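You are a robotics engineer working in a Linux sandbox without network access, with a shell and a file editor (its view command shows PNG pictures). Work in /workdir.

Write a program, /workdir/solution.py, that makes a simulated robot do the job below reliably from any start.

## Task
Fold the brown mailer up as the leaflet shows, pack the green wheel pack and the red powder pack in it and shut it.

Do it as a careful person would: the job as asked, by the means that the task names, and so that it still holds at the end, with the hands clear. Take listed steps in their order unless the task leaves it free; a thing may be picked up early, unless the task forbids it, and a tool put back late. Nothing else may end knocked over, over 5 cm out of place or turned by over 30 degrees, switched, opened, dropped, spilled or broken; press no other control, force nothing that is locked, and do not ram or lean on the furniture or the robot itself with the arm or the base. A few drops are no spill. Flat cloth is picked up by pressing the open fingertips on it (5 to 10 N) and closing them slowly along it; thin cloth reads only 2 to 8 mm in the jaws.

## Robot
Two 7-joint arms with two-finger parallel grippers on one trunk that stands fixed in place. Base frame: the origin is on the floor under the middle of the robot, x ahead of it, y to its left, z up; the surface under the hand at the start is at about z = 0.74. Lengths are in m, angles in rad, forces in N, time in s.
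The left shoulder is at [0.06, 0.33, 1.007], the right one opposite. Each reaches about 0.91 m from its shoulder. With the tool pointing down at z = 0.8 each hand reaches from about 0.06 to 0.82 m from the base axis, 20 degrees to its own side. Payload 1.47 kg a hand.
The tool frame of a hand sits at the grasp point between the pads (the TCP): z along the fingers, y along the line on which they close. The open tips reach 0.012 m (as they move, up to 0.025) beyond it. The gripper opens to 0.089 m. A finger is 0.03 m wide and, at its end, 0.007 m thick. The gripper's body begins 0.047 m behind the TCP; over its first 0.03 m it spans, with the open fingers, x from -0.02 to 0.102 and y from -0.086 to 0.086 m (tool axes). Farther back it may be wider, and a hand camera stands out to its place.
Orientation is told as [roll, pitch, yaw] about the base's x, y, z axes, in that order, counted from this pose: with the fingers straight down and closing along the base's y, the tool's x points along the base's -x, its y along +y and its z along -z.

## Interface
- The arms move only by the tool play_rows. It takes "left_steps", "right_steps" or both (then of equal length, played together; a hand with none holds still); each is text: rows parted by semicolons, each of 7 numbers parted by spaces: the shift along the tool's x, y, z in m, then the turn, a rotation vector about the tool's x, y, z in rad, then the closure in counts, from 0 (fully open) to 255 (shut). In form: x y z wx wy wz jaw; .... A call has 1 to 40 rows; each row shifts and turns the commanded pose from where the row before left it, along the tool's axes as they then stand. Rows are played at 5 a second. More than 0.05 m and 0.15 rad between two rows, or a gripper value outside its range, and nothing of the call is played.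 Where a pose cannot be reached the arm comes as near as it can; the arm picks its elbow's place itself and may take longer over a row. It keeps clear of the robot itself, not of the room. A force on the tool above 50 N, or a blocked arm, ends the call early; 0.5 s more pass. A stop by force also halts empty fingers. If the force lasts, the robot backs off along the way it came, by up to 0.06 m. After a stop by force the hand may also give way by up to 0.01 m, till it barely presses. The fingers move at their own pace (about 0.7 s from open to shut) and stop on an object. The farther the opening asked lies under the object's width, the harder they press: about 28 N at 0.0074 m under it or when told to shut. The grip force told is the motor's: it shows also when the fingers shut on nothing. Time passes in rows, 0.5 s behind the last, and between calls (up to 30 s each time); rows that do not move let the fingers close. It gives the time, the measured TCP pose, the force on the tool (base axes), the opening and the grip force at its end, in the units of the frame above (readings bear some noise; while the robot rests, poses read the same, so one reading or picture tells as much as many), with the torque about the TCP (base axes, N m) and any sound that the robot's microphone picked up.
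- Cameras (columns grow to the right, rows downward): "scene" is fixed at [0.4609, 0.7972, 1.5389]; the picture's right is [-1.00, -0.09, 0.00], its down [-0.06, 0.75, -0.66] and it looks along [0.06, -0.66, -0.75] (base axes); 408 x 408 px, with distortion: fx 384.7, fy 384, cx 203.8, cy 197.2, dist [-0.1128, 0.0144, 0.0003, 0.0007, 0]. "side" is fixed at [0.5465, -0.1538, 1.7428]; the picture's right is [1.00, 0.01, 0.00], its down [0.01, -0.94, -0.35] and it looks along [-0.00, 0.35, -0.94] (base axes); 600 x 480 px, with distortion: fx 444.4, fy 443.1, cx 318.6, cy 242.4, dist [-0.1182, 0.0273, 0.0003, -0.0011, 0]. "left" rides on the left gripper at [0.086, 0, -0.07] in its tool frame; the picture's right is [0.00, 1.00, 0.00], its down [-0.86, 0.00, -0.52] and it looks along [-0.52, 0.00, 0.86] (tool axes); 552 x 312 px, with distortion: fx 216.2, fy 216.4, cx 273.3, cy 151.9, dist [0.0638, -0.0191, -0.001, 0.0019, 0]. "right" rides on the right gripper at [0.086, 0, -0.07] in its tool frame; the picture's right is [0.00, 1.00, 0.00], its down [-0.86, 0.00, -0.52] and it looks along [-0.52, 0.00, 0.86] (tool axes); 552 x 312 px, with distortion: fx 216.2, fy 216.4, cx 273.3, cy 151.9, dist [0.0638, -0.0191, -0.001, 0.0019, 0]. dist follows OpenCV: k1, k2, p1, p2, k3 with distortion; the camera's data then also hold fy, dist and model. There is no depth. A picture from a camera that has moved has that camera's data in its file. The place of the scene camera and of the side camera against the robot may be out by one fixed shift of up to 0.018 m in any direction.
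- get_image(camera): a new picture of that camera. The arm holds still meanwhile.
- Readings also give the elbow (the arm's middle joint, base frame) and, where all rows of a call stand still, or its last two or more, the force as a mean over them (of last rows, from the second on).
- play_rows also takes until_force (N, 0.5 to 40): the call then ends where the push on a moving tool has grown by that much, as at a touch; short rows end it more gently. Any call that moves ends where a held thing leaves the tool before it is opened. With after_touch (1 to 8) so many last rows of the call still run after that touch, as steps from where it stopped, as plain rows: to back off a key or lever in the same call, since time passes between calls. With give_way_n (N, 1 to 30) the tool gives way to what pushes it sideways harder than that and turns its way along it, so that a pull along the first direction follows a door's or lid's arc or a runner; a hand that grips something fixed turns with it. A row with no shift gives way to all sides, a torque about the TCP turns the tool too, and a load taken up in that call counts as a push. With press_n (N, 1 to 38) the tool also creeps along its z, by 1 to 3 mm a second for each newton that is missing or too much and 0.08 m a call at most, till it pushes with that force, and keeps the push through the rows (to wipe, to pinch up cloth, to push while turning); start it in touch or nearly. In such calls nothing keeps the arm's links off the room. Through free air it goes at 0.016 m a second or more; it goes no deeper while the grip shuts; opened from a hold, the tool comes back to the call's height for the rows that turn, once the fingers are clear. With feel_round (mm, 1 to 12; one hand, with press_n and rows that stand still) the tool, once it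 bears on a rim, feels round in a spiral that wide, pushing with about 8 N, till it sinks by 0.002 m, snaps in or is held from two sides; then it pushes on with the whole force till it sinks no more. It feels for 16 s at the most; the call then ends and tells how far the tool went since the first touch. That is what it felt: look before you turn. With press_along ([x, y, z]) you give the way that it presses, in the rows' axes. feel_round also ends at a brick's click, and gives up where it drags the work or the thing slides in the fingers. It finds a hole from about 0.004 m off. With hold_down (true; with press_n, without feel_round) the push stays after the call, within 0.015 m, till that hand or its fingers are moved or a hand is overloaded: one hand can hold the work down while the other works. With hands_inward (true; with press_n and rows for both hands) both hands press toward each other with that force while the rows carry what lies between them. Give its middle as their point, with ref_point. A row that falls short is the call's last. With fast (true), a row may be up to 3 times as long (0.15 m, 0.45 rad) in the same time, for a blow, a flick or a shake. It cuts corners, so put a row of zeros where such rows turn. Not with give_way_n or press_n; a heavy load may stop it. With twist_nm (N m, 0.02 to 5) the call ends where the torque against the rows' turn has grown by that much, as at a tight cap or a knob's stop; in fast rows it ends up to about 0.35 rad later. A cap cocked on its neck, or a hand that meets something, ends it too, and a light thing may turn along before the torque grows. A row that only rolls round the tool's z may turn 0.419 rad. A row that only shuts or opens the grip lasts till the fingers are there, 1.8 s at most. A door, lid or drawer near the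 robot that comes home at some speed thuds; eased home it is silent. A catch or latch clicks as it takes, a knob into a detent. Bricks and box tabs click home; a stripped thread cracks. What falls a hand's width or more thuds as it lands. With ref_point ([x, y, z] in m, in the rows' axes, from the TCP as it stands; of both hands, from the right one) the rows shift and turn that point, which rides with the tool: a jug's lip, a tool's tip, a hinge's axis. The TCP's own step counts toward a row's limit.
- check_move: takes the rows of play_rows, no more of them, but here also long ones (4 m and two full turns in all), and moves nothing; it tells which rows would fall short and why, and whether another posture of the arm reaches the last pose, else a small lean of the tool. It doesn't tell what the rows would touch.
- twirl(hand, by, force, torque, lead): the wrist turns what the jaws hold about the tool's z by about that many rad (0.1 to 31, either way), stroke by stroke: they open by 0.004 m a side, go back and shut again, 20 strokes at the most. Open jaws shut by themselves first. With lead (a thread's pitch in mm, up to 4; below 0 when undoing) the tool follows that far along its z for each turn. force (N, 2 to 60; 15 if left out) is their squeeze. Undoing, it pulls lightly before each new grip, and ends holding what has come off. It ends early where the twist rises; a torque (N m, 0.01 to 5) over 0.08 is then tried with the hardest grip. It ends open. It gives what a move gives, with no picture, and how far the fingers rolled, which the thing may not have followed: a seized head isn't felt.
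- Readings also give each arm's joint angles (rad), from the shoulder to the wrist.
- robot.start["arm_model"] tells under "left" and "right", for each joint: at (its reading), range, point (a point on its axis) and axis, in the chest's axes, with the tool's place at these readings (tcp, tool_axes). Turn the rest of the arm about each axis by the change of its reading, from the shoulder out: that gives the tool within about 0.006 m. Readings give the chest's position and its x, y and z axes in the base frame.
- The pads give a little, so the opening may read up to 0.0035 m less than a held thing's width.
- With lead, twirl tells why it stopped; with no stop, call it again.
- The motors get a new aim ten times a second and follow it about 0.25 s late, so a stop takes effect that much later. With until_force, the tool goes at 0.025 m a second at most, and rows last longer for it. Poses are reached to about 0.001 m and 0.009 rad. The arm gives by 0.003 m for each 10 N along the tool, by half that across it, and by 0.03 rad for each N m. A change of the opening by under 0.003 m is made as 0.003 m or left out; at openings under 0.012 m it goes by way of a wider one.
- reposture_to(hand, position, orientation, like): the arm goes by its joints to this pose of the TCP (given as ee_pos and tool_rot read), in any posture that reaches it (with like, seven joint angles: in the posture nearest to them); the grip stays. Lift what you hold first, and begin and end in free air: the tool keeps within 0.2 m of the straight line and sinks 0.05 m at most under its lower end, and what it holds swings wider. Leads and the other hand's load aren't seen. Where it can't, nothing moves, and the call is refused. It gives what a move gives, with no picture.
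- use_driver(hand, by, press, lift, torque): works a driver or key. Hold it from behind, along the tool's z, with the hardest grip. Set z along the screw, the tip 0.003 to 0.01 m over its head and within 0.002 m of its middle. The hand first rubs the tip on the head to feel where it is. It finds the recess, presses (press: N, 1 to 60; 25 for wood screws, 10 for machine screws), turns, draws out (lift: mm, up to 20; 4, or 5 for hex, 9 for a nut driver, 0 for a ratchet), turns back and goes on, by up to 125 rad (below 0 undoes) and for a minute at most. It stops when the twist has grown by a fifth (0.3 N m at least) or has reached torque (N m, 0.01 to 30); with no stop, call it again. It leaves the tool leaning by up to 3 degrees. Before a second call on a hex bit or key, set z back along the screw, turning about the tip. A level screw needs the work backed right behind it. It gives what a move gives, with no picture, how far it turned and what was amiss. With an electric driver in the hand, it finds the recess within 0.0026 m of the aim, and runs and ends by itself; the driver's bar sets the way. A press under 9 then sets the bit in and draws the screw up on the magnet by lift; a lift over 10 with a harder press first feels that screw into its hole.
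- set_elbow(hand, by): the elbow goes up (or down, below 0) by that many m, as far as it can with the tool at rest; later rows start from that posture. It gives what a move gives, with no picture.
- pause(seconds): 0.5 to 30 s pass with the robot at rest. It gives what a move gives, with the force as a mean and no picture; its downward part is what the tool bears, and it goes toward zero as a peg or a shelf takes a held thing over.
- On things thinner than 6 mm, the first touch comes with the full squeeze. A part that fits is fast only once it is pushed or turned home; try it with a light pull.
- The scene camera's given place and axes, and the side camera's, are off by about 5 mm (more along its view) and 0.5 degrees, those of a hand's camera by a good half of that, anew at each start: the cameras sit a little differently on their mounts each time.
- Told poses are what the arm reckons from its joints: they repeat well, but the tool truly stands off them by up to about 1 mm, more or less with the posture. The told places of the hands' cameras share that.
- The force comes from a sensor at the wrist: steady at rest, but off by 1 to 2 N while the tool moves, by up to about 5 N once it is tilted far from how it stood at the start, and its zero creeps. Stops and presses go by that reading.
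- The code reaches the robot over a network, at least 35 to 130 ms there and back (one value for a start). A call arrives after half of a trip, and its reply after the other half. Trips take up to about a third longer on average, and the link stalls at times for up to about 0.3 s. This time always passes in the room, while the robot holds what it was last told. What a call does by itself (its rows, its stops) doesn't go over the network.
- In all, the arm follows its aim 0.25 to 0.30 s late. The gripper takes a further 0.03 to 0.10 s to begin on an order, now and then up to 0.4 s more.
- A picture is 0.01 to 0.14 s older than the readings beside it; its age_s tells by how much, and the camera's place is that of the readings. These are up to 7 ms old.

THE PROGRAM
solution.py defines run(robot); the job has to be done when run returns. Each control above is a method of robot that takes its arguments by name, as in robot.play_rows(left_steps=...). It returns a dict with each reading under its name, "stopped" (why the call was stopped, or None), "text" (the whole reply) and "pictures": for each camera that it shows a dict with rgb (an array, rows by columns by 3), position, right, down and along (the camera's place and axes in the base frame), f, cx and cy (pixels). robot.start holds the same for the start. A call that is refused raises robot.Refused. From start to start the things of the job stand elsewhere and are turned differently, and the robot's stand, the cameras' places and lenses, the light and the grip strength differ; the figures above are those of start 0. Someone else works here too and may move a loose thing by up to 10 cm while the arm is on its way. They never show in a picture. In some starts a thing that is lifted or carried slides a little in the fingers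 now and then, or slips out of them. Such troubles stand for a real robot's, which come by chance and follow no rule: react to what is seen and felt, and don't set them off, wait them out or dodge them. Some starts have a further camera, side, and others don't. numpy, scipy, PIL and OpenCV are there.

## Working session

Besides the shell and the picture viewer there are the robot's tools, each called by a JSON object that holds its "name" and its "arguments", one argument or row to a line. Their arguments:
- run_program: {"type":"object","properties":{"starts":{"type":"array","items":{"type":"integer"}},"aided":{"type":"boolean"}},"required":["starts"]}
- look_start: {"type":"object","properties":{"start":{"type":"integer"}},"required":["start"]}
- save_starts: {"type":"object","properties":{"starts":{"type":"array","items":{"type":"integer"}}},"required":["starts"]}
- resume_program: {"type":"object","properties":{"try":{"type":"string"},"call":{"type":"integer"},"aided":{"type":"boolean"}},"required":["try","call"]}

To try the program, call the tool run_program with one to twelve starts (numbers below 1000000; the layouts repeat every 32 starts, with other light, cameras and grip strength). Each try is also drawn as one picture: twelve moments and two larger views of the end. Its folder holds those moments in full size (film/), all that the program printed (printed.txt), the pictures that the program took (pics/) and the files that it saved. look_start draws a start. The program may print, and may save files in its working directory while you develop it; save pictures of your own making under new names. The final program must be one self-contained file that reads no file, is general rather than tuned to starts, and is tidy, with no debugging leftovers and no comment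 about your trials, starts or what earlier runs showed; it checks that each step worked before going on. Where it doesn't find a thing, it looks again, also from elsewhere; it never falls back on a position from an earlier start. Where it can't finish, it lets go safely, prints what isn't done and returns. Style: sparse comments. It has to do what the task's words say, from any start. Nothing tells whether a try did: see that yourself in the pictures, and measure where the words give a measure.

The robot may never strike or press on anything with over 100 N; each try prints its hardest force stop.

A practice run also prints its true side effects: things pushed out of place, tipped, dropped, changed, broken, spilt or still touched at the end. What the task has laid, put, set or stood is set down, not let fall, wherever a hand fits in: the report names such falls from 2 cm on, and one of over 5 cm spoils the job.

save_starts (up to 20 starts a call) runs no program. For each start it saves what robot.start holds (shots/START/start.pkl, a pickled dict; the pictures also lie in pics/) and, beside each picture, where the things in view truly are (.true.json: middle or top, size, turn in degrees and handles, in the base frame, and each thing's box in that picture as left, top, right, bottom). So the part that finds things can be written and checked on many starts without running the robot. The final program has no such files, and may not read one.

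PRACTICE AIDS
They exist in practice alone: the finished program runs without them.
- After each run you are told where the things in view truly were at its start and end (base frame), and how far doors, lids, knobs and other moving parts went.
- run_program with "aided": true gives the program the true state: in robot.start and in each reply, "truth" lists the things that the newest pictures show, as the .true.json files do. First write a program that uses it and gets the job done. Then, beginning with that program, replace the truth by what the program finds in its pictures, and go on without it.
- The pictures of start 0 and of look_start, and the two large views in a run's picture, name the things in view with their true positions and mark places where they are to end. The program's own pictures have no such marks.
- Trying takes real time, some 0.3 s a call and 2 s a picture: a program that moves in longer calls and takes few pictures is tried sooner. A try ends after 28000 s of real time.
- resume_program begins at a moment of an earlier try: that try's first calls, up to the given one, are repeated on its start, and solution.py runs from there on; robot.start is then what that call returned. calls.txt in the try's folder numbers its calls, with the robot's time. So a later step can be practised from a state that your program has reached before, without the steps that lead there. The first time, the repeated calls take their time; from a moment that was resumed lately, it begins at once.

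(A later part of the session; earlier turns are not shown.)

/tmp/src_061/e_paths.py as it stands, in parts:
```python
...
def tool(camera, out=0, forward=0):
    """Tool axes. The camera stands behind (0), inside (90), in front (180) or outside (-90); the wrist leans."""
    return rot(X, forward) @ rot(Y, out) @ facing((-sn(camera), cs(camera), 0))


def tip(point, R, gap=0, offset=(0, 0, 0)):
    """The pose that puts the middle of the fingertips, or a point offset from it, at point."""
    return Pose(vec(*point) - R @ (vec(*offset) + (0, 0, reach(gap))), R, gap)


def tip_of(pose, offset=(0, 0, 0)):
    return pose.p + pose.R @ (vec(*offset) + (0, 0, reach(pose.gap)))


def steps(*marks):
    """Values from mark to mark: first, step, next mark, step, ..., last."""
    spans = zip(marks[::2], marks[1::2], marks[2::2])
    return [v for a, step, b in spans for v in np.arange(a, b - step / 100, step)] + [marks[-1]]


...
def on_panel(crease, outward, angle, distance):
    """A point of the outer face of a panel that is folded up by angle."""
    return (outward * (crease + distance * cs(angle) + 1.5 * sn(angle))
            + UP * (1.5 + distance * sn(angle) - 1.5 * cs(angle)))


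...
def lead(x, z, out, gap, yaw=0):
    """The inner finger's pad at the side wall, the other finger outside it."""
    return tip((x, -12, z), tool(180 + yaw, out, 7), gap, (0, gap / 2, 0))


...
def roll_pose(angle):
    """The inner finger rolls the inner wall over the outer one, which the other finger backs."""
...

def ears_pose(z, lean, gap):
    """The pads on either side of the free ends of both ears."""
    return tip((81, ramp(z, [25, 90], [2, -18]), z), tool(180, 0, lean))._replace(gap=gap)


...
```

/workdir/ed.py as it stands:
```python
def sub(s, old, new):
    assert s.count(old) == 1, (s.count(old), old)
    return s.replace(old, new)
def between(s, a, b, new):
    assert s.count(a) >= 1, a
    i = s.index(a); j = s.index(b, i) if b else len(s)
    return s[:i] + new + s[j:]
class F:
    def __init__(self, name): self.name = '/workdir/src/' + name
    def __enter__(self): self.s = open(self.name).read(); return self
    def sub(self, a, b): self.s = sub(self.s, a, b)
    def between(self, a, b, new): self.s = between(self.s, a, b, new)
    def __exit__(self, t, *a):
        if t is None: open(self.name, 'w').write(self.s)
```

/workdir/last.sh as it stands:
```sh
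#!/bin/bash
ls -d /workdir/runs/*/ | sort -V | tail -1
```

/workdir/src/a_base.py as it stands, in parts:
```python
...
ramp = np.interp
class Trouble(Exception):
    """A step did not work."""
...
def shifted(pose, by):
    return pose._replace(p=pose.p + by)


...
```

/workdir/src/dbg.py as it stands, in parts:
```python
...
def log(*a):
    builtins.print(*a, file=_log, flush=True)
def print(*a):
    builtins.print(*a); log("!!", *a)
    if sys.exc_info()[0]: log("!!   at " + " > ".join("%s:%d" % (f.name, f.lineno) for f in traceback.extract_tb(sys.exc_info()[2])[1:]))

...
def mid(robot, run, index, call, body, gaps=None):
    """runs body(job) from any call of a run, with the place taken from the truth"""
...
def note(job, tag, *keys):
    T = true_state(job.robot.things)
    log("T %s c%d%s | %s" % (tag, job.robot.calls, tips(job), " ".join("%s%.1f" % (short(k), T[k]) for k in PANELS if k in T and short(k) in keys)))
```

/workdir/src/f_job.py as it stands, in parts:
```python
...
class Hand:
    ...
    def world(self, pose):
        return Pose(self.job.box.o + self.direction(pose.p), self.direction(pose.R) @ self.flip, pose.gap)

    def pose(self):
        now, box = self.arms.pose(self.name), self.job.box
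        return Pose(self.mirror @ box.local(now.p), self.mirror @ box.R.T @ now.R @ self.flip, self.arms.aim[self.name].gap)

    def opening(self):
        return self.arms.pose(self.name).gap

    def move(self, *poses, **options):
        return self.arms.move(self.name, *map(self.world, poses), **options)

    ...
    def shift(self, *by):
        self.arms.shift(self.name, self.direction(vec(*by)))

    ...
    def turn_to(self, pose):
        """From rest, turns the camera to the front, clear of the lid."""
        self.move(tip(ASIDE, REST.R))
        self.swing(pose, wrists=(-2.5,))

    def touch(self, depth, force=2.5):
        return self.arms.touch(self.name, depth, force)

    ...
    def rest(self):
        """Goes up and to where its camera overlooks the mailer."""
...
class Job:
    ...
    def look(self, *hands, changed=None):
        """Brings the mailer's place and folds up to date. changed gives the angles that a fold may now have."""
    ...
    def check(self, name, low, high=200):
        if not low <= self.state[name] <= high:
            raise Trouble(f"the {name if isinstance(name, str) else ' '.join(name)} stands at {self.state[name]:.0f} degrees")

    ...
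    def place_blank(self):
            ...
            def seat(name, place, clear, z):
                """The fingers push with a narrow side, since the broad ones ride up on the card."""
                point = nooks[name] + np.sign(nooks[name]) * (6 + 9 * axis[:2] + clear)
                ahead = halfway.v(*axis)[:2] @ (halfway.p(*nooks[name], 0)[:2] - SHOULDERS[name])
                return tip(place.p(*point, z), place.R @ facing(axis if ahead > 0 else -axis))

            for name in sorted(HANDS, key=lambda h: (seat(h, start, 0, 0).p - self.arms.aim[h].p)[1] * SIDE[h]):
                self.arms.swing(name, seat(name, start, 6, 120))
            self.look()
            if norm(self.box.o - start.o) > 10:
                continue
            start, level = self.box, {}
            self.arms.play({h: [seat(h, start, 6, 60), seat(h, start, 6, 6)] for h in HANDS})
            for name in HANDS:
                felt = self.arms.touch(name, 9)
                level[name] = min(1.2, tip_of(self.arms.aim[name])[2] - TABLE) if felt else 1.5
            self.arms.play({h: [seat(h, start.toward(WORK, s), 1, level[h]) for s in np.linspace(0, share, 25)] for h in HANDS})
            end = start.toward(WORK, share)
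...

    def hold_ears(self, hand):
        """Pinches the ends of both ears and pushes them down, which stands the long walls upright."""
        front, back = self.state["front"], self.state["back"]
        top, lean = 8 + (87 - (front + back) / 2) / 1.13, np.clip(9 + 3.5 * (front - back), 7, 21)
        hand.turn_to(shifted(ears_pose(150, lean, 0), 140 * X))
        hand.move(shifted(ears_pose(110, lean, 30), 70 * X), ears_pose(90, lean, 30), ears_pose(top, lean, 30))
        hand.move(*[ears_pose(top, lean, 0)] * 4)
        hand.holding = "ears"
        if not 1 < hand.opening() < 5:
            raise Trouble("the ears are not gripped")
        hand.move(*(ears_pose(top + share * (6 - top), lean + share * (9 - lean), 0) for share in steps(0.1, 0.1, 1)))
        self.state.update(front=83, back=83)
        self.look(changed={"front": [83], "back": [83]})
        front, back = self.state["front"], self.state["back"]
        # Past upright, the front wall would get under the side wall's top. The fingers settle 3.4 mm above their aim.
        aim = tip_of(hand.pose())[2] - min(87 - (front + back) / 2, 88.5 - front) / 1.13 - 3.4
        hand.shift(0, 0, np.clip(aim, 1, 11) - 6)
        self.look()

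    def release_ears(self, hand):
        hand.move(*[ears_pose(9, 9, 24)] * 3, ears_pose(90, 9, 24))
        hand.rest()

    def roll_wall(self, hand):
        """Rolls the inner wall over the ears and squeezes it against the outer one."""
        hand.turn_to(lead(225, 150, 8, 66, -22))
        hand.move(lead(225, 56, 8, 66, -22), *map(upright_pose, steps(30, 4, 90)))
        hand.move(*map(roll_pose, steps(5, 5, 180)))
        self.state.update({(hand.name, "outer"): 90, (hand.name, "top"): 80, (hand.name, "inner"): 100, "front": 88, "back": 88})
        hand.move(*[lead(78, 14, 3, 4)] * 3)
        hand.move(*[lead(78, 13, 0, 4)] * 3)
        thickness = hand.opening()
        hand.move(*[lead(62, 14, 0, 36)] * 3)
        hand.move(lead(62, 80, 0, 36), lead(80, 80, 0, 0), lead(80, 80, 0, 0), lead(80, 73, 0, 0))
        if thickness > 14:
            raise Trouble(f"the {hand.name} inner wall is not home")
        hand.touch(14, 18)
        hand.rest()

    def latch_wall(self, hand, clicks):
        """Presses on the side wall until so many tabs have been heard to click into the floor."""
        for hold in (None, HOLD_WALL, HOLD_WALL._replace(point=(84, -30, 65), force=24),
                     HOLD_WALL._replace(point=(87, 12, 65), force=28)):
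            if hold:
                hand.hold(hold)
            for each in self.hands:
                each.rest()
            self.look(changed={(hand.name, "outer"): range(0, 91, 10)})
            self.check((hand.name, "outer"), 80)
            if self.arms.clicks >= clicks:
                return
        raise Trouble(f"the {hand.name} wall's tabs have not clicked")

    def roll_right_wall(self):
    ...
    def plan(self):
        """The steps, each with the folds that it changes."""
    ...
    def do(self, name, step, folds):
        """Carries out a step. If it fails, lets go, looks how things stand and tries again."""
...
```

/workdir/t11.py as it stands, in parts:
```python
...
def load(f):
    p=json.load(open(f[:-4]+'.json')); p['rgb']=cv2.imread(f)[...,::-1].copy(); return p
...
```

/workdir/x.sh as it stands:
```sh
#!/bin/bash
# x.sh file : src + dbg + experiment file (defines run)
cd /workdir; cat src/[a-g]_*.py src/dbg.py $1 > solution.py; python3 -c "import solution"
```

```bash
cd /workdir && python3 - <<'E'
from ed import F
with F('e_paths.py') as f:
    f.sub('''def ears_pose(z, lean, gap):''','''def curled_pose(angle, clear=0):
    """The outer finger raises a side wall that has sprung back; the inner one stays over its inner wall."""
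    gap = ramp(angle, [55, 90], [86, 70])
    return tip(on_panel(83.3, X, angle, 63) + (clear, -12, 0), tool(180, ramp(angle, [45, 90], [35, 25]), 7), gap,
               (0, -gap / 2, -14))


def ears_pose(z, lean, gap):''')
with F('f_job.py') as f:
    f.between('    def hold_ears(self, hand):','    def release_ears(','''    def hold_ears(self, hand):
        """Pinches the ends of both ears and pushes them down, which stands the long walls upright."""
        front, back = self.state["front"], self.state["back"]
        top, lean = 8 + (87 - (front + back) / 2) / 1.13, np.clip(9 + 2.7 * (front - back), 7, 21)
        hand.turn_to(shifted(ears_pose(150, lean, 0), 140 * X))
        hand.move(shifted(ears_pose(110, lean, 30), 70 * X), ears_pose(90, lean, 30), ears_pose(top, lean, 30))
        hand.move(*[ears_pose(top, lean, 0)] * 4)
        hand.holding = "ears"
        if not 1 < hand.opening() < 5:
            raise Trouble("the ears are not gripped")
        hand.move(*(ears_pose(top + share * (6 - top), lean + share * (9 - lean), 0) for share in steps(0.1, 0.1, 1)))
        self.state.update(front=83, back=83)
        self.look(changed={"front": [83], "back": [83]})
        z, lean = 6, 9
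        for _ in range(3):
            front, back = self.state["front"], self.state["back"]
            if min(front, back) > 84.5 or front > 87:
                break
            more = np.clip(2.5 * (back - front), 0, 18 - lean)
            z, lean = z - max(0, min(87 - (front + back) / 2, 88.5 - front) - more / 4) / 1.13, lean + more
            hand.move(*[ears_pose(z, lean, 0)] * 2)
            self.look()
        # Past upright, the front wall gets under the side wall's top. A lighter push keeps it from creeping there.
        hand.shift(0, 0, max(0, tip_of(hand.pose())[2] - 1.5 - z))
        self.check("front", 78, 90.5)

''')
    f.between('    def roll_wall(self, hand):','    def latch_wall(','''    def roll_wall(self, hand):
        """Rolls the inner wall over the ears, squeezes it against the outer one and wrings it down."""
        if self.state[hand.name, "inner"] < 30:
            hand.turn_to(lead(225, 150, 8, 66, -22))
            hand.move(lead(225, 56, 8, 66, -22), *map(upright_pose, steps(30, 4, 90)), *map(roll_pose, steps(5, 5, 95)))
        else:
            outer = min(55, self.state[hand.name, "outer"])
            start = curled_pose(outer, 6)
            hand.turn_to(shifted(start, -110 * start.R[:, 2]))
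            hand.move(*[shifted(start, -110 * start.R[:, 2])] * 3, start, *map(curled_pose, steps(outer, 5, 90)))
        hand.move(*map(roll_pose, steps(100, 5, 180)), *[lead(78, 14, 3, 4)] * 3)
        self.state.update({(hand.name, "outer"): 90, (hand.name, "top"): 80, (hand.name, "inner"): 100})
        if hand.opening() < 14:
            hand.move(*(lead(78, 8, out, 4) for out in (0, 0, -3, -3, -6, -6, -9, -9, -4)), *[lead(78, 11, 0, 4)] * 2)
        thickness = hand.opening()
        hand.move(*[lead(62, 14, 0, 36)] * 3, lead(62, 80, 0, 36), *[lead(80, 80, 0, 0)] * 2, lead(80, 73, 0, 0))
        if thickness < 14:
            hand.touch(14, 18)
        hand.rest()

    def look_at_side(self, hand):
        """A side wall that has not latched springs back with its inner wall curled."""
        outer, top, inner = ((hand.name, part) for part in ("outer", "top", "inner"))
        self.look(changed={outer: range(0, 91, 10)})
        if self.state[outer] < 80 and self.state[inner] > 30:
            self.state.update({top: 44, inner: 63})
            self.look(changed={outer: range(0, 91, 5)})
        self.check(outer, 80)

''')
    f.sub('''            self.look(changed={(hand.name, "outer"): range(0, 91, 10)})
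            self.check((hand.name, "outer"), 80)
            if self.arms.clicks''','''            self.look_at_side(hand)
            if self.arms.clicks''')
    f.sub('''            self.look()
            self.hold_ears(self.left)''','''            self.look(changed={"front": [77], "back": [75]})
            self.hold_ears(self.left)''')
E
cat > exp/x24.py <<'E'

K = ("F", "B", "ro", "rt", "ri")
def body(job):
    st = pickle.load(open("/workdir/runs/066_start2/looks.pkl", "rb"))[24]["after"]
    job.state.update(st); L, R = job.hands; L.holding = "ears"
    job.arms.aim["left"] = L.world(ears_pose(6, 9, 0))
    R.turn_to(lead(225, 150, 8, 66, -22))
    R.move(lead(225, 56, 8, 66, -22), *map(upright_pose, steps(30, 4, 90)))
    R.move(*map(roll_pose, steps(5, 5, 165))); note(job, "165", *K)
    job.state.update({("right", "outer"): 90, ("right", "top"): 80, ("right", "inner"): 100})
    R.move(*[lead(45, 30, 10, 70)] * 3, lead(45, 90, 10, 70)); R.rest(); job.release_ears(L)
    try: job.latch_wall(R, 2)
    except Trouble as t: log("T trouble", t)
    log("T", job.do(*job.plan()[8]))

def run(robot):
    mid(robot, "066_start2", 8, 187, body, dict(left=0, right=0))
E
./x.sh exp/x24.py; python3 - <<'E'
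exec(open('/workdir/ak.py').read().split("if __name__")[0])
for a in (41,55,70,90):
    p=curled_pose(a); print(a,tip_of(p,(0,p.gap/2,0)),tip_of(p,(0,-p.gap/2,0)))
p=roll_pose(100); print(tip_of(p,(0,p.gap/2,0)),tip_of(p,(0,-p.gap/2,0)),p.gap)
s=curled_pose(45,6); print(tip_of(shifted(s,-110*s.R[:,2])))
E
```

```text
41 [ 53. -17.  79.] [124. -11.  30.]
55 [ 41. -16.  87.] [113. -11.  41.]
70 [ 30. -15.  87.] [ 99. -11.  48.]
90 [ 15. -14.  81.] [ 79. -10.  52.]
[ 24. -12.  63.] [ 90. -11.  53.] 66.15303744973023
[155. -25. 148.]
```

```bash
cd /workdir && python3 - <<'E'
from ed import F
with F('e_paths.py') as f:
    f.sub('''    return tip(on_panel(83.3, X, angle, 63) + (clear, -12, 0), tool(180, ramp(angle, [45, 90], [35, 25]), 7), gap,
               (0, -gap / 2, -14))''','''    R = tool(180, ramp(angle, [45, 90], [35, 25]), 7)
    return tip(on_panel(83.3, X, angle, 50) + (clear, -12, 0), R, gap, (0, -gap / 2, 0))''')
with F('f_job.py') as f:
    f.sub("curled_pose(outer, 6)","curled_pose(outer, 9)")
E
./x.sh exp/x24.py
```

```text
(no output)
```

{"name": "resume_program", "arguments": {
  "try": "066_start2",
  "call": 187,
  "aided": true
}}

```text
start 2: the program ran to its end; ended at 788 s after 121 calls; force stops 0; side effects: none; picture: runs/070_start2/film.png
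truly, at the start (base frame, m): brown mailer middle [0.525, 0.081, 0.741], turned 49.0 degrees; green wheel pack middle [0.592, 0.399, 0.75], turned -137.0 degrees; brown mailer inside top [0.522, 0.084, 0.743], turned 49.0 degrees; red powder pack middle [0.566, -0.211, 0.749], turned -56.0 degrees; brown mailer left inner wall middle [0.404, -0.058, 0.741], turned to 0.0 degrees (shut 90.0, open 0.0); brown mailer left wall top middle [0.426, -0.032, 0.741], turned to 0.0 degrees (shut 90.0, open 0.0); brown mailer left front ear middle [0.52, -0.053, 0.741], turned to -0.0 degrees (shut 90.0, open 0.0); brown mailer left outer wall middle [0.449, -0.006, 0.741], turned to -0.0 degrees (shut 90.0, open 0.0); brown mailer left back ear middle [0.393, 0.058, 0.741], turned to 0.0 degrees (shut 90.0, open 0.0); brown mailer front wall middle [0.589, 0.025, 0.741], turned to 0.0 degrees (shut 90.0, open 0.0); brown mailer lid middle [0.397, 0.193, 0.741], turned to -0.0 degrees (shut 90.0, open 0.0); brown mailer right lid wing middle [0.46, 0.264, 0.741], turned to 0.0 degrees (shut 90.0, open 0.0); brown mailer back wall middle [0.461, 0.137, 0.741], turned to -0.0 degrees (shut 90.0, open 0.0); brown mailer tuck flap middle [0.337, 0.245, 0.741], turned to -0.0 degrees (shut 90.0, open 0.0); brown mailer right back ear middle [0.53, 0.214, 0.741], turned to 0.0 degrees (shut 90.0, open 0.0); brown mailer left lid wing middle [0.335, 0.121, 0.741], turned to 0.0 degrees (shut 90.0, open 0.0)
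truly, at the end (base frame, m): brown mailer middle [0.482, 0.067, 0.741], turned -93.0 degrees; green wheel pack middle [0.592, 0.399, 0.75], turned -137.0 degrees; brown mailer inside top [0.486, 0.066, 0.743], turned -93.0 degrees; red powder pack middle [0.592, -0.303, 0.749], turned -56.0 degrees; brown mailer tuck flap middle [0.595, 0.061, 0.928], turned to 0.2 degrees (shut 90.0, open 0.0); brown mailer left lid wing middle [0.575, 0.157, 0.852], turned to 0.0 degrees (shut 90.0, open 0.0); brown mailer lid middle [0.571, 0.062, 0.852], turned to 0.0 degrees (shut 90.0, open 0.0); brown mailer right lid wing middle [0.566, -0.033, 0.852], turned to 1.2 degrees (shut 90.0, open 0.0); brown mailer right inner wall middle [0.475, -0.081, 0.785], turned to 53.1 degrees (shut 90.0, open 0.0); brown mailer left front ear middle [0.447, 0.151, 0.777], turned to 83.6 degrees (shut 90.0, open 0.0); brown mailer left back ear middle [0.527, 0.148, 0.777], turned to 82.1 degrees (shut 90.0, open 0.0); brown mailer front wall middle [0.42, 0.07, 0.772], turned to 75.1 degrees (shut 90.0, open 0.0); brown mailer right wall top middle [0.474, -0.082, 0.752], turned to 35.4 degrees (shut 90.0, open 0.0); brown mailer right back ear middle [0.519, -0.024, 0.777], turned to 69.5 degrees (shut 90.0, open 0.0); brown mailer right front ear middle [0.437, -0.02, 0.776], turned to 68.0 degrees (shut 90.0, open 0.0); brown mailer back wall middle [0.545, 0.064, 0.772], turned to 72.4 degrees (shut 90.0, open 0.0)
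truly, parts that move: brown mailer left inner wall turns from 90 (shut) to 0 (open) degrees: 0 at the start, 0 to 0.4 on the way, 0.4 at the end; brown mailer left wall top turns from 90 (shut) to 0 (open) degrees: 0 at the start, -0.4 to 0 on the way, -0.1 at the end; brown mailer left front ear turns from 90 (shut) to 0 (open) degrees: -0 at the start, -0 to 90.2 on the way, 83.6 at the end; brown mailer left outer wall turns from 90 (shut) to 0 (open) degrees: -0 at the start, -0.1 to 0.5 on the way, 0 at the end; brown mailer left back ear turns from 90 (shut) to 0 (open) degrees: 0 at the start, 0 to 90 on the way, 82.1 at the end; brown mailer front wall turns from 90 (shut) to 0 (open) degrees: 0 at the start, 0 to 86.3 on the way, 75.1 at the end; brown mailer lid turns from 90 (shut) to 0 (open) degrees: -0 at the start, -0 to 0.2 on the way, 0 at the end; brown mailer right lid wing turns from 90 (shut) to 0 (open) degrees: 0 at the start, 0 to 1.3 on the way, 1.2 at the end
Could not experiment: a pose was out of reach.
Could not experiment: a pose was out of reach.
Could not experiment: a pose was out of reach.
Could not experiment: a pose was out of reach.
Could not experiment: a pose was out of reach.
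```

```bash
cd /workdir; cat $(./last.sh)log.txt | sed -E 's/ E-[0-9]+ J[0-9]+//; s/ [lr][fb]e[0-9]+//g' | cut -c1-200
```

```text
== 8 experiment c178 t421 g[-392.5  125.    10. ] y-50 r[308.7  91.1   9. ] y31
   . c188 t440 n1 l[78.2 -0.2 10.7] F[ 0.5 -2.8  9.6] w2.9 r[269.7 -20.4 169.7] F[ 0.2 -0.  -0.1] | e(-2.1 -0.2 0.3) F79 B85
   . c190 t450 n17 l[78.2  0.5 10.3] F[-0.5 -0.7  7.3] w3.3 r[124.6 -11.1 108. ] F[0.9 0.1 0.4] w66.0 | e(-2.0 0.5 1.3) F80 B86 ro89 rt5 ri4
  >> c191 ['stopped in row 33 (right hand): the held thing left the tool; the commanded pose is now the measured one']
   . c192 t459 n1 l[78.6  0.7 10. ] F[-0.6  0.2 -0.2] w3.3 r[ 75.2 -12.   12.9] F[0.  0.2 0.1] w29.3 | e(-1.4 -1.1 0.4) F80 B86 ro89 rt67 ri97
   . c192 t459 n33 l[78.6  0.7 10. ] F[-0.6  0.2 -0.2] w3.3 r[ 75.2 -12.   12.9] F[0.  0.2 0.1] w29.3 | e(-1.4 -1.1 0.4) F80 B86 ro89 rt67 ri97
T 165 c192 l[78.6  0.7 10. ] F[-0.6  0.2 -0.2] w3.3 r[ 75.2 -12.   12.9] F[0.  0.2 0.1] w29.3 | F80.1 B86.0 ro89.1 rt67.0 ri96.7
   . c193 t461 n4 l[79.3  0.8 10.1] F[ 0.2  0.5 -0.9] w3.3 r[ 79.6 -11.8  83.6] F[ 0.4 -0.2 -0.1] w70.0 | e(-1.1 -1.5 0.2) F80 B86 ro51 rt36 ri52
   . c194 t463 n2 l[78.7  0.9 10.1] F[-0.1  0.7 -1. ] w2.9 r[269.9 -19.6 170.1] F[ 0.3 -0.3  0.1] | e(-1.8 -1.3 0.1) F80 B86 ro50
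   . c196 t471 n1 l[79.2  0.8 10.1] F[-0.2  0.6 -0.6] w2.9 r[129.7 -19.7 189.6] F[ 0.2 -0.2 -0.1] | e(-1.1 -1.2 0.2) F80 B86 ri52
   . c197 t473 n4 l[ 79.1 -20.   92.7] F[ 0.1  0.7 -1.4] w24.0 r[129.7 -19.6 189.7] F[ 0.3 -0.2 -0.2] | e(-1.1 -1.2 0.2) F78 B78 rt36 ri52
   . c198 t475 n2 l[268.  -21.3 173.5] F[-0.1  0.5 -0.8] r[129.8 -19.7 189.6] F[ 0.3 -0.2 -0.3] | e(-1.0 -1.4 0.2) F78 B78 ro50 rt36 ri52
   . c200 t483 n1 l[129.3 -20.9 189.3] F[-0.5  0.5 -0.6] r[129.9 -19.7 189.6] F[ 0.4 -0.2 -0.1] | e(-1.1 -1.5 0.2) B78 ro50 rt36 ri52
 L0 c202 t483 lr ag0.84/232 at(487 1 -87) e(-1.4 -1.1 0.2) | F80 B77/78 ro51/50 rt80/36 ri100/52
 L1 c204 t483 lr ag0.85/242 at(487 2 -87) e(-1.6 -1.1 0.2) | F80 B77/78 ro50/50 rt44/36 ri63/52
T trouble the right outer stands at 50 degrees
   . c188 t485 n1 l[130.  -20.8 189.6] F[ 0.3  0.6 -0.5] r[268.8 -16.5 169.4] F[ 0.3 -0.3  0.2] | e(-1.1 -1.2 0.2) F78 B78 rt36 ri52
   . c190 t495 n17 l[129.9 -20.8 189.6] F[-0.   0.6 -0.7] r[124.9 -10.4 108.1] F[ 0.5 -0.3  0. ] w66.0 | e(-1.1 -1.4 0.2) F78 B78 ro50 rt36 ri52
   . c191 t503 n33 l[129.9 -21.2 189.8] F[-0.3  0.6 -0.8] r[72.9 -9.6 23.5] F[ 2.6 -3.4 17.9] w44.9 | e(16.5 4.4 -1.4) F79 B79 ro46 rt50 ri68
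T 165 c191 l[129.9 -21.2 189.8] F[-0.3  0.6 -0.8] r[72.9 -9.6 23.5] F[ 2.6 -3.4 17.9] w44.9 | F79.4 B79.3 ro45.5 rt49.8 ri67.8
   . c192 t505 n4 l[129.9 -20.8 189.6] F[-0.3  0.4 -1. ] r[ 79.6 -11.9  83.5] F[ 0.3 -0.2 -0.2] w70.8 | e(17.1 5.4 -1.4) F78 B78 ro39 rt36 ri52
   . c193 t508 n2 l[130.  -20.8 189.6] F[-0.4  0.5 -0.9] r[269.9 -19.4 170.3] F[ 0.3 -0.3  0. ] | e(16.9 5.2 -1.3) F78 B78 rt36 ri52
   . c195 t516 n1 l[129.8 -20.8 189.6] F[-0.5  0.5 -0.5] r[129.6 -19.9 189.5] F[ 0.3 -0.2 -0.4] | e(17.3 5.3 -1.2) B78 ro39 rt36 ri52
   . c196 t518 n4 l[142.5 -20.4 274.9] F[-0.1  0.4 -0.7] w24.0 r[129.8 -19.9 189.9] F[ 0.4 -0.2  0. ] | e(17.1 5.4 -1.4) F78 B78 ro39 rt36 ri52
   . c197 t520 n2 l[153.8   1.4 301.2] F[-0.5  0.3 -0.6] r[129.8 -19.9 190. ] F[ 0.3 -0.2  0. ] | e(17.1 5.4 -1.4) F78 B78 ro39 rt36 ri52
   . c198 t524 n2 l[155.5 -12.3 257.2] F[-0.6  0.3 -1.4] r[129.8 -20.2 190. ] F[ 0.3 -0.2 -0.3] | e(17.1 5.4 -1.4) F78 B78 ro39 rt36 ri52
 L2 c200 t524 lr ag0.78/308 at(480 19 -85) e(-1.2 -0.6 0.2) | F79/78 B77/78/78/71 ro39/39 rt80/36 ri100/52
 L3 c202 t524 lr ag0.77/317 at(479 19 -85) e(-1.1 -0.7 0.2) | F79/78 B77/78/78/71 ro39/39 rt44/36 ri63/52
T trouble the right outer stands at 39 degrees
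   . c188 t526 n1 l[155.5 -12.2 256.9] F[-0.3  0.5 -1. ] r[269.2 -17.3 169.4] F[ 0.1 -0.1 -0.2] | e(17.1 5.5 -1.4) B78 ro39 rt36 ri52
   . c190 t536 n17 l[155.4 -12.2 256.9] F[-0.2  0.6 -0.8] r[124.7 -11.1 108.1] F[ 0.5 -0.3  0.1] w66.4 | e(17.1 5.4 -1.4) F78 B78 ro39 rt36 ri52
   . c191 t544 n33 l[155.5 -12.5 257.1] F[-0.3  0.2 -0.6] r[ 73.4 -11.   21.9] F[ 0.7 -4.1 15.3] w38.7 | e(42.4 -5.9 4.2) TILT2 F86 B75 ro-6 rt46 ri92
T 165 c191 l[155.5 -12.5 257.1] F[-0.3  0.2 -0.6] r[ 73.4 -11.   21.9] F[ 0.7 -4.1 15.3] w38.7 | F86.3 B75.4 ro-6.3 rt46.0 ri92.0
   . c192 t546 n4 l[155.4 -12.  256.8] F[-0.5  0.4 -0.7] r[ 80.6 -11.6  83.2] F[ 0.4 -0.2 -0.6] w69.5 | e(38.8 -5.7 3.4) F77 B75 ro9 rt35 ri51
   . c193 t548 n2 l[155.1 -12.2 257. ] F[-0.4 -0.  -0.9] r[270.4 -19.7 169.3] F[ 0.5 -0.1 -0.2] | e(38.8 -5.7 3.4) F77 B75 ro9 rt35 ri51
   . c195 t555 n1 l[155.3 -12.1 256.9] F[-0.7  0.5 -1.1] r[130.3 -19.8 189.6] F[ 0.4 -0.2 -0.3] | e(38.8 -5.7 3.4) F77 B75 ro9 rt35 ri51
   . c196 t557 n4 l[161.2  -0.8 341.3] F[-0.3  0.6 -1.1] w24.0 r[129.8 -19.9 189.8] F[ 0.3 -0.2 -0.4] | e(38.8 -5.7 3.4) F77 B75 ro9 rt35 ri51
  >> c197 ['left hand out of reach, approached as far as the arm can: row 11 (row 11: the arm is stretched; short by 0.014 m and 0.14 rad)']
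   . c197 t560 n2 l[139.1  38.6 466.6] F[-0.3  0.3 -0.6] w24.0 r[130.  -20.  189.9] F[ 0.4 -0.1 -0.3] | e(38.8 -5.7 3.4) F77 B75 ro9 rt35 ri51
!! Could not experiment: a pose was out of reach.
!!   at <lambda>:1609 > step:1607 > body:1625 > release_ears:1173 > rest:837 > move:806 > move:214 > play2:1565 > play:206
   . c198 t561 n3 l[139.3  38.6 466.7] F[-0.4  0.4 -0.7] w40.0 r[129.8 -20.  189.9] F[ 0.3 -0.1 -0.3] | e(38.8 -5.7 3.4) F77 B75 ro9 rt35 ri51
   . c199 t562 n1 l[139.3  38.6 466.7] F[-0.2  0.6 -0.9] w40.0 r[129.8 -20.  189.9] F[ 0.2 -0.  -0.4] | e(38.8 -5.7 3.4) F77 B75 ro9 rt35 ri51
   . c200 t565 n2 l[270.2 -21.  170.5] F[-0.4  0.4 -0.8] r[130.2 -19.9 189.8] F[ 0.4 -0.1 -0.3] | e(38.7 -5.4 3.2) B75 ro9 rt35 ri51
   . c202 t569 n1 l[129.9 -19.9 189.2] F[-0.5  0.4 -0.9] r[130.1 -19.8 189.8] F[ 0.4  0.1 -0.2] | e(38.8 -5.7 3.4) F77 B75 ro9 rt35 ri51
   . c203 t570 n1 l[129.7 -19.7 189.7] F[-0.5  0.2 -0.9] r[130.1 -19.8 189.8] F[ 0.4 -0.1 -0.2] | e(38.8 -5.7 3.4) F77 B75 ro9 rt35 ri51
   . c188 t572 n1 l[129.8 -20.2 189.8] F[-0.7  0.2 -0.6] r[269.2 -17.1 170.2] F[ 0.4 -0.  -0.3] | e(38.6 -5.5 3.2) F77 B75 ri51
   . c190 t582 n17 l[129.8 -20.1 189.8] F[-0.5  0.4 -0.8] r[124.4 -11.5 108.6] F[ 0.5 -0.1 -0.1] w66.0 | e(38.8 -5.7 3.4) F77 B75 ro9 rt35 ri51
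   . c191 t589 n33 l[129.9 -20.3 189.9] F[-0.5  0.5 -0.9] r[76.4 -9.1 20.6] F[ 4.4 -1.1 14.3] w31.9 | e(47.9 -8.3 4.0) TILT2 F86 B74 ro-7 rt26 ri103
T 165 c191 l[129.9 -20.3 189.9] F[-0.5  0.5 -0.9] r[76.4 -9.1 20.6] F[ 4.4 -1.1 14.3] w31.9 | F85.8 B73.9 ro-6.6 rt25.7 ri102.9
   . c192 t591 n4 l[129.7 -20.1 189.8] F[-0.7  0.4 -0.7] r[ 80.2 -10.9  83.5] F[ 0.8  0.1 -0.7] w70.0 | e(45.1 -5.1 4.2) F75 B74 ro8 rt34 ri53
   . c193 t594 n2 l[130.1 -20.2 189.7] F[-0.4  0.5 -1. ] r[270.  -19.5 170.5] F[ 0.3 -0.2 -0.3] | e(45.3 -5.3 4.5) F75 B74 ri53
   . c195 t603 n1 l[129.9 -20.3 189.8] F[-0.7  0.7 -0.6] r[130.7 -19.5 190.1] F[ 0.3 -0.2 -0.3] | e(45.0 -5.2 4.5) F75 B74 rt34 ri53
   . c196 t604 n4 l[142.7 -20.2 275.1] F[-0.5  0.5 -0.6] w24.0 r[130.5 -19.5 190. ] F[ 0.2 -0.1 -0.3] | e(45.1 -5.1 4.2) F75 B74 ro8 rt34 ri53
   . c197 t607 n2 l[153.9   0.7 301.6] F[-0.6  0.7 -0.6] r[130.5 -19.6 190.1] F[ 0.4 -0.2 -0.4] | e(45.1 -5.1 4.2) F75 B74 ro8 rt34 ri53
   . c198 t611 n2 l[155.2 -11.5 256.9] F[-0.3  0.2 -0.5] r[130.6 -19.5 190. ] F[ 0.3 -0.1 -0.5] | e(44.9 -5.2 4.3) F75 B73 ro8 rt34 ri53
 L4 c200 t611 lr ag0.42/170 at(491 45 -89) e(1.1 2.2 1.5) | F74/75 B77/73/68/69 ro3/8 rt80/34 ri100/53
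 L5 c202 t611 lr ag0.81/340 at(489 48 -90) e(-1.6 -0.5 0.4) | F76/75 B73/73/68/69 ro3/8 rt42/34 ri62/53
T trouble the right outer stands at 3 degrees
   . c188 t614 n1 l[155.2 -11.6 257.2] F[-0.7  0.8 -1. ] r[268.6 -16.6 170.2] F[ 0.3 -0.2 -0.3] | e(44.9 -5.2 4.3) F75 B73 ro8 rt34 ri53
   . c190 t625 n17 l[155.2 -11.6 257.2] F[-0.5  0.4 -1. ] r[124.8 -11.5 108.6] F[ 0.5 -0.4 -0.2] w66.4 | e(45.1 -5.1 4.2) F75 B74 ro8 rt34 ri53
   . c191 t632 n33 l[155.4 -11.6 257.2] F[-0.6  0.3 -1. ] r[ 75.7 -12.1  13. ] F[ 0.4  0.2 -0.1] w28.4 | e(63.3 -2.2 4.2) F75 B73 ro7 rt36 ri53
T 165 c191 l[155.4 -11.6 257.2] F[-0.6  0.3 -1. ] r[ 75.7 -12.1  13. ] F[ 0.4  0.2 -0.1] w28.4 | F75.0 B72.6 ro7.2 rt35.5 ri53.3
   . c192 t634 n4 l[155.2 -11.6 257.2] F[-0.5  0.1 -0.7] r[ 79.6 -11.6  84.2] F[ 0.7 -0.5 -0.6] w70.4 | e(64.1 -0.2 5.5) F74 B72 ro8 rt36 ri53
   . c193 t637 n2 l[155.3 -11.6 257.2] F[-0.5  0.5 -1.2] r[269.7 -18.6 170. ] F[ 0.4 -0.4 -0.1] | e(64.4 -0.3 5.6) F74 B72 rt36 ri53
   . c195 t645 n1 l[155.2 -11.6 257.2] F[-0.4  0.5 -0.7] r[131.1 -19.9 189.4] F[ 0.2 -0.2 -0.4] | e(64.2 -0.2 5.4) F74 B73 ro8 rt36 ri53
   . c196 t647 n4 l[160.4  -1.5 342. ] F[-0.7  0.7 -1. ] w24.0 r[131.  -19.8 189.4] F[ 0.3 -0.2 -0.4] | e(64.1 -0.2 5.5) F74 B72 ro8 rt36 ri53
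  >> c197 ['left hand out of reach, approached as far as the arm can: row 11 (row 11: the arm is stretched; short by 0.014 m and 0.14 rad)']
   . c197 t650 n2 l[138.9  38.  466.6] F[-0.2  0.2 -1.2] w24.0 r[131.2 -19.8 189.4] F[ 0.4 -0.2 -0.5] | e(64.1 -0.2 5.5) F74 B72 ro8 rt36 ri53
!! Could not experiment: a pose was out of reach.
!!   at <lambda>:1609 > step:1607 > body:1625 > release_ears:1173 > rest:837 > move:806 > move:214 > play2:1565 > play:206
   . c198 t651 n3 l[139.1  37.9 467. ] F[-0.1  0.5 -1.1] w40.0 r[131.  -19.8 189.4] F[ 0.2 -0.3 -0.4] | e(64.1 -0.2 5.5) F74 B72 ro8 rt36 ri53
   . c199 t652 n1 l[139.1  37.9 467. ] F[-0.1  0.7 -0.9] w40.0 r[131.  -19.8 189.4] F[ 0.3 -0.3 -0.4] | e(64.1 -0.2 5.5) F74 B72 ro8 rt36 ri53
   . c200 t655 n2 l[270.7 -19.8 171.5] F[-0.   0.5 -0.8] r[130.7 -20.  189.6] F[ 0.3 -0.3 -0.2] | e(64.4 -0.4 5.6) ro8 rt36 ri53
   . c202 t659 n1 l[130.1 -20.5 189.9] F[-0.9  0.3 -0.9] r[130.7 -19.9 189.5] F[ 0.4 -0.1 -0.2] | e(64.1 -0.2 5.5) F74 B72 rt36 ri53
   . c203 t660 n1 l[129.8 -20.5 190.1] F[-0.6  1.2 -1.1] r[130.7 -19.9 189.5] F[ 0.4 -0.1 -0.3] | e(64.1 -0.2 5.5) F74 B72 rt36 ri53
   . c188 t662 n1 l[129.8 -20.5 190.1] F[-0.6  0.5 -0.9] r[267.9 -16.4 170.3] F[-0.  -0.3 -0.5] | e(64.4 -0.3 5.6) F74 B72 ri53
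   . c190 t673 n17 l[129.8 -20.5 190.1] F[-0.6  0.5 -0.9] r[124.5 -11.5 108.4] F[ 0.6 -0.1 -0.2] w66.0 | e(64.2 -0.2 5.4) F74 B73 ro8 rt36 ri53
   . c191 t680 n33 l[129.9 -20.6 190.1] F[-0.6  0.2 -1.1] r[ 75.  -12.   12.8] F[ 0.3 -0.4 -0.3] w27.9 | e(66.2 0.8 6.6) F75 B72 ro7 rt35 ri53
T 165 c191 l[129.9 -20.6 190.1] F[-0.6  0.2 -1.1] r[ 75.  -12.   12.8] F[ 0.3 -0.4 -0.3] w27.9 | F74.9 B72.4 ro7.1 rt35.4 ri53.2
   . c192 t682 n4 l[129.8 -20.4 190.1] F[-0.7  0.2 -1. ] r[ 79.4 -11.4  83.8] F[ 0.7 -0.4 -0.4] w70.4 | e(66.2 0.8 6.6) F75 B72 ro7 rt35 ri53
   . c193 t684 n2 l[129.9 -20.6 190.1] F[-0.9  0.  -1. ] r[269.2 -20.5 169.4] F[ 0.5 -0.7 -0.1] | e(66.1 0.7 6.5) F75 B72
   . c195 t692 n1 l[129.7 -20.5 190.1] F[-0.7  0.2 -1.4] r[129.6 -20.7 189.2] F[ 0.6 -0.4 -0.4] | e(66.1 0.7 6.5) F75 B72 rt35 ri53
   . c196 t694 n4 l[142.2 -20.  274.8] F[-0.7  0.6 -1.4] w24.0 r[129.9 -20.2 189.6] F[ 0.6 -0.3 -0.3] | e(66.2 0.7 6.6) B72 ro7 rt35 ri53
  >> c197 ['left hand out of reach, approached as far as the arm can: row 12 (row 12: the arm is stretched; short by 0.005 m and 0.035 rad)']
   . c197 t697 n2 l[128.   39.7 456.1] F[-0.6 -0.4 -1.8] w24.0 r[130.1 -20.2 189.6] F[ 0.5 -0.1 -0.2] | e(66.2 0.8 6.6) F75 B72 ro7 rt35 ri53
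!! Could not experiment: a pose was out of reach.
!!   at <lambda>:1609 > step:1607 > body:1625 > release_ears:1173 > rest:837 > move:806 > move:214 > play2:1565 > play:206
   . c198 t698 n3 l[128.8  39.2 456.4] F[-0.8  0.5 -1. ] w40.0 r[130.  -20.3 189.6] F[ 0.4 -0.1 -0.3] | e(66.2 0.8 6.6) F75 B72 ro7 rt35 ri53
   . c199 t699 n1 l[128.8  39.2 456.4] F[-0.9  0.2 -0.8] w40.0 r[130.  -20.3 189.6] F[ 0.3 -0.3 -0.3] | e(66.2 0.8 6.6) F75 B72 ro7 rt35 ri53
   . c200 t702 n2 l[130.8 -21.4 189.8] F[-0.8  0.7 -1.8] r[130.  -20.3 189.6] F[ 0.5 -0.3 -0.4] | e(66.1 0.7 6.5) F75 B72 rt35 ri53
   . c201 t703 n1 l[131.3 -21.4 189.7] F[-0.9  0.7 -1.2] r[130.  -20.3 189.6] F[ 0.4 -0.4 -0.4] | e(66.1 0.7 6.5) F75 B72 rt35 ri53
   . c188 t704 n1 l[131.3 -21.4 189.7] F[-1.   0.4 -1.2] r[268.8 -17.3 169.6] F[ 0.3 -0.3 -0.4] | e(66.1 0.7 6.5) F75 B72 ri53
   . c190 t714 n17 l[131.3 -21.3 189.7] F[-0.4  0.6 -1.2] r[124.8 -11.4 108.4] F[ 0.6 -0.3 -0.3] w66.0 | e(66.2 0.8 6.6) F75 B72 ro7 rt35 ri53
   . c191 t721 n33 l[131.3 -21.4 189.7] F[-0.7  0.7 -1.1] r[ 75.5 -12.3  13.6] F[ 0.9 -0.3 -0.2] w28.4 | e(66.2 0.6 6.4) F75 B72 ro7 rt35 ri53
T 165 c191 l[131.3 -21.4 189.7] F[-0.7  0.7 -1.1] r[ 75.5 -12.3  13.6] F[ 0.9 -0.3 -0.2] w28.4 | F74.9 B72.4 ro7.1 rt35.4 ri53.2
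   . c192 t723 n4 l[131.3 -21.3 189.6] F[-0.7  1.  -1.1] r[ 79.7 -11.1  83.5] F[ 0.8 -0.3 -0.3] w70.0 | e(66.2 0.6 6.4) F75 B72 ro7 rt35 ri53
   . c193 t726 n2 l[131.3 -21.3 189.6] F[-0.9  0.5 -1.3] r[269.3 -19.2 170. ] F[ 0.7 -0.3 -0.3] | e(66.1 0.7 6.5) F75 B72 ri53
   . c195 t734 n1 l[131.2 -21.5 189.6] F[-0.9  0.6 -1.2] r[129.6 -20.2 189.7] F[ 0.6  0.1 -0.5] | e(66.1 0.7 6.5) F75 B72 rt35 ri53
   . c196 t736 n4 l[143.8 -20.3 273.9] F[-0.7  0.5 -1.9] w24.0 r[129.8 -20.1 189.9] F[ 0.4 -0.  -0.5] | e(66.1 0.5 6.4) B72 ro7 rt35 ri53
  >> c197 ['left hand out of reach, approached as far as the arm can: row 12 (row 12: the arm is stretched; short by 0.006 m and 0.035 rad)']
   . c197 t739 n2 l[129.7  40.7 455.2] F[-0.2  0.1 -1. ] w24.0 r[129.8 -20.5 190. ] F[ 0.7 -0.4 -0.4] | e(66.2 0.6 6.4) F75 B72 ro7 rt35 ri53
!! Could not experiment: a pose was out of reach.
!!   at <lambda>:1609 > step:1607 > body:1625 > release_ears:1173 > rest:837 > move:806 > move:214 > play2:1565 > play:206
   . c198 t740 n3 l[129.8  41.  454.8] F[-0.6  0.2 -1.3] w40.0 r[129.8 -20.2 189.9] F[ 0.6 -0.2 -0.4] | e(66.2 0.6 6.4) F75 B72 ro7 rt35 ri53
   . c199 t741 n1 l[129.8  41.  454.8] F[-0.7 -0.  -1.2] w40.0 r[129.8 -20.2 190. ] F[ 0.5 -0.3 -0.4] | e(66.2 0.6 6.4) F75 B72 ro7 rt35 ri53
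   . c200 t745 n2 l[131.3 -21.5 189.9] F[-0.7  0.7 -0.9] r[129.9 -20.3 190. ] F[ 0.4 -0.3 -0.3] | e(66.1 0.7 6.5) F75 B72 rt35 ri53
   . c201 t745 n1 l[131.3 -21.4 190. ] F[-0.6  0.8 -1.2] r[129.9 -20.3 190. ] F[ 0.4 -0.2 -0.4] | e(66.1 0.7 6.5) F75 B72 rt35 ri53
   . c188 t747 n1 l[131.3 -21.3 189.9] F[-0.9  0.7 -1.3] r[269.2 -16.6 170.2] F[ 0.4 -0.2 -0.6] | e(66.1 0.7 6.5) F75 B72 ri53
   . c190 t757 n17 l[131.2 -21.4 190. ] F[-0.5  0.6 -1.1] r[124.6 -11.4 108.5] F[ 0.7 -0.3 -0.5] w66.0 | e(66.3 0.6 6.3) F75 B73 ro7 rt35 ri53
   . c191 t764 n33 l[131.3 -21.4 190. ] F[-0.8  0.4 -1. ] r[ 75.1 -12.7  12.8] F[ 0.7 -0.1 -0.2] w28.4 | e(65.7 0.7 6.2) F75 B72 ro7 rt35 ri53
T 165 c191 l[131.3 -21.4 190. ] F[-0.8  0.4 -1. ] r[ 75.1 -12.7  12.8] F[ 0.7 -0.1 -0.2] w28.4 | F75.1 B72.4 ro7.1 rt35.4 ri53.1
   . c192 t766 n4 l[131.3 -21.3 190. ] F[-0.9  0.5 -1.2] r[ 80.4 -11.7  83.5] F[ 0.8 -0.4 -0.5] w70.0 | e(65.7 0.7 6.2) F75 B72 ro7 rt35 ri53
   . c193 t769 n2 l[131.3 -21.4 189.9] F[-1.1  0.2 -1.2] r[269.9 -19.2 169.8] F[ 0.7 -0.2 -0.1] | e(65.9 0.7 6.2) F75 B72 ri53
   . c195 t777 n1 l[131.2 -21.4 190. ] F[-1.3  0.3 -1.2] r[129.7 -20.7 189.7] F[ 0.5 -0.2  0. ] | e(65.8 0.7 6.3) F75 B72 rt35 ri53
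   . c196 t779 n4 l[143.1 -21.  274.6] F[-1.2  0.8 -1.4] w24.0 r[130.  -20.5 189.8] F[ 0.5 -0.2 -0.3] | e(65.8 0.6 6.3) B72 ro7 rt35 ri53
  >> c197 ['left hand out of reach, approached as far as the arm can: row 12 (row 12: the arm is stretched; short by 0.005 m and 0.035 rad)']
   . c197 t782 n2 l[130.2  39.7 455.6] F[-1.   0.7 -1.8] w24.0 r[130.  -20.7 189.8] F[ 0.6 -0.2 -0.4] | e(65.7 0.7 6.2) F75 B72 ro7 rt35 ri53
!! Could not experiment: a pose was out of reach.
!!   at <lambda>:1609 > step:1607 > body:1625 > release_ears:1173 > rest:837 > move:806 > move:214 > play2:1565 > play:206
   . c198 t784 n3 l[130.2  39.5 455.5] F[-0.8  0.2 -1.4] w40.0 r[130.  -20.6 189.8] F[ 0.4 -0.1 -0.3] | e(65.7 0.7 6.2) F75 B72 ro7 rt35 ri53
   . c199 t784 n1 l[130.2  39.6 455.5] F[-0.8  0.4 -1.4] w40.0 r[130.  -20.6 189.8] F[ 0.5 -0.1 -0.4] | e(65.7 0.7 6.2) F75 B72 ro7 rt35 ri53
   . c200 t787 n2 l[130.7 -20.1 189.4] F[-1.4  0.9 -0.5] r[129.8 -20.6 189.8] F[ 0.5 -0.3 -0.3] | e(65.8 0.7 6.3) F75 B72 rt35 ri53
   . c201 t788 n1 l[131.1 -20.  189. ] F[-1.2  0.5 -0.9] r[129.8 -20.6 189.8] F[ 0.6 -0.3 -0.4] | e(65.8 0.7 6.3) F75 B72 rt35 ri53
T False
T True
T True
== END c201 t788 done | e(65.8 0.7 6.3) F75 B72 rt35 ri53 g[-391.  129.   10.] y-50 r[309.8  87.    9. ] y31
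```

```bash
cd /workdir && sed -i 's/log("T", job.do(\*job.plan()\[8\]))/job.review([("right", "outer"), "front", "back"]); job.roll_right_wall()/' exp/x24.py && ./x.sh exp/x24.py
```

```text
(no output)
```

{"name": "resume_program", "arguments": {
  "try": "066_start2",
  "call": 187,
  "aided": true
}}

```text
start 2: the program ran to its end; ended at 509 s after 34 calls; force stops 0; side effects: ml box is still touched; ml box left front ear is still touched; ml box left back ear is still touched; ml box left side is still touched; picture: runs/071_start2/film.png
truly, at the start (base frame, m): brown mailer middle [0.525, 0.081, 0.741], turned 49.0 degrees; green wheel pack middle [0.592, 0.399, 0.75], turned -137.0 degrees; brown mailer inside top [0.522, 0.084, 0.743], turned 49.0 degrees; red powder pack middle [0.566, -0.211, 0.749], turned -56.0 degrees; brown mailer left inner wall middle [0.404, -0.058, 0.741], turned to 0.0 degrees (shut 90.0, open 0.0); brown mailer left wall top middle [0.426, -0.032, 0.741], turned to 0.0 degrees (shut 90.0, open 0.0); brown mailer left front ear middle [0.52, -0.053, 0.741], turned to -0.0 degrees (shut 90.0, open 0.0); brown mailer left outer wall middle [0.449, -0.006, 0.741], turned to -0.0 degrees (shut 90.0, open 0.0); brown mailer left back ear middle [0.393, 0.058, 0.741], turned to 0.0 degrees (shut 90.0, open 0.0); brown mailer front wall middle [0.589, 0.025, 0.741], turned to 0.0 degrees (shut 90.0, open 0.0); brown mailer lid middle [0.397, 0.193, 0.741], turned to -0.0 degrees (shut 90.0, open 0.0); brown mailer right lid wing middle [0.46, 0.264, 0.741], turned to 0.0 degrees (shut 90.0, open 0.0); brown mailer back wall middle [0.461, 0.137, 0.741], turned to -0.0 degrees (shut 90.0, open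 0.0); brown mailer tuck flap middle [0.337, 0.245, 0.741], turned to -0.0 degrees (shut 90.0, open 0.0); brown mailer right back ear middle [0.53, 0.214, 0.741], turned to 0.0 degrees (shut 90.0, open 0.0); brown mailer left lid wing middle [0.335, 0.121, 0.741], turned to 0.0 degrees (shut 90.0, open 0.0)
truly, at the end (base frame, m): brown mailer middle [0.499, 0.0, 0.742], turned -86.0 degrees; green wheel pack middle [0.592, 0.399, 0.75], turned -137.0 degrees; brown mailer inside top [0.503, 0.0, 0.743], turned -86.0 degrees; red powder pack middle [0.592, -0.303, 0.749], turned -56.0 degrees; brown mailer left front ear middle [0.459, 0.077, 0.775], turned to 89.2 degrees (shut 90.0, open 0.0); brown mailer left back ear middle [0.523, 0.082, 0.771], turned to 89.4 degrees (shut 90.0, open 0.0); brown mailer left outer wall middle [0.491, 0.114, 0.742], turned to 0.3 degrees (shut 90.0, open 0.0); brown mailer left wall top middle [0.489, 0.149, 0.742], turned to -0.4 degrees (shut 90.0, open 0.0); brown mailer front wall middle [0.441, -0.004, 0.773], turned to 82.1 degrees (shut 90.0, open 0.0); brown mailer back wall middle [0.553, 0.004, 0.773], turned to 90.8 degrees (shut 90.0, open 0.0); brown mailer left lid wing middle [0.545, 0.099, 0.857], turned to 0.0 degrees (shut 90.0, open 0.0); brown mailer left inner wall middle [0.487, 0.183, 0.742], turned to 0.3 degrees (shut 90.0, open 0.0); brown mailer lid middle [0.551, 0.004, 0.857], turned to 0.2 degrees (shut 90.0, open 0.0); brown mailer right lid wing middle [0.558, -0.091, 0.858], turned to 1.2 degrees (shut 90.0, open 0.0); brown mailer right inner wall middle [0.506, -0.103, 0.819], turned to 49.8 degrees (shut 90.0, open 0.0); brown mailer tuck flap middle [0.55, 0.004, 0.937], turned to 0.2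 degrees (shut 90.0, open 0.0)
truly, parts that move: brown mailer left inner wall turns from 90 (shut) to 0 (open) degrees: 0 at the start, 0 to 0.4 on the way, 0.3 at the end; brown mailer left wall top turns from 90 (shut) to 0 (open) degrees: 0 at the start, -0.4 to 0 on the way, -0.4 at the end; brown mailer left front ear turns from 90 (shut) to 0 (open) degrees: -0 at the start, -0 to 91.4 on the way, 89.2 at the end; brown mailer left outer wall turns from 90 (shut) to 0 (open) degrees: -0 at the start, -0 to 0.6 on the way, 0.3 at the end; brown mailer left back ear turns from 90 (shut) to 0 (open) degrees: 0 at the start, 0 to 91.5 on the way, 89.4 at the end; brown mailer front wall turns from 90 (shut) to 0 (open) degrees: 0 at the start, 0 to 82.1 on the way, 82.1 at the end; brown mailer lid turns from 90 (shut) to 0 (open) degrees: -0 at the start, -0 to 0.3 on the way, 0.2 at the end; brown mailer right lid wing turns from 90 (shut) to 0 (open) degrees: 0 at the start, 0 to 1.3 on the way, 1.2 at the end
```

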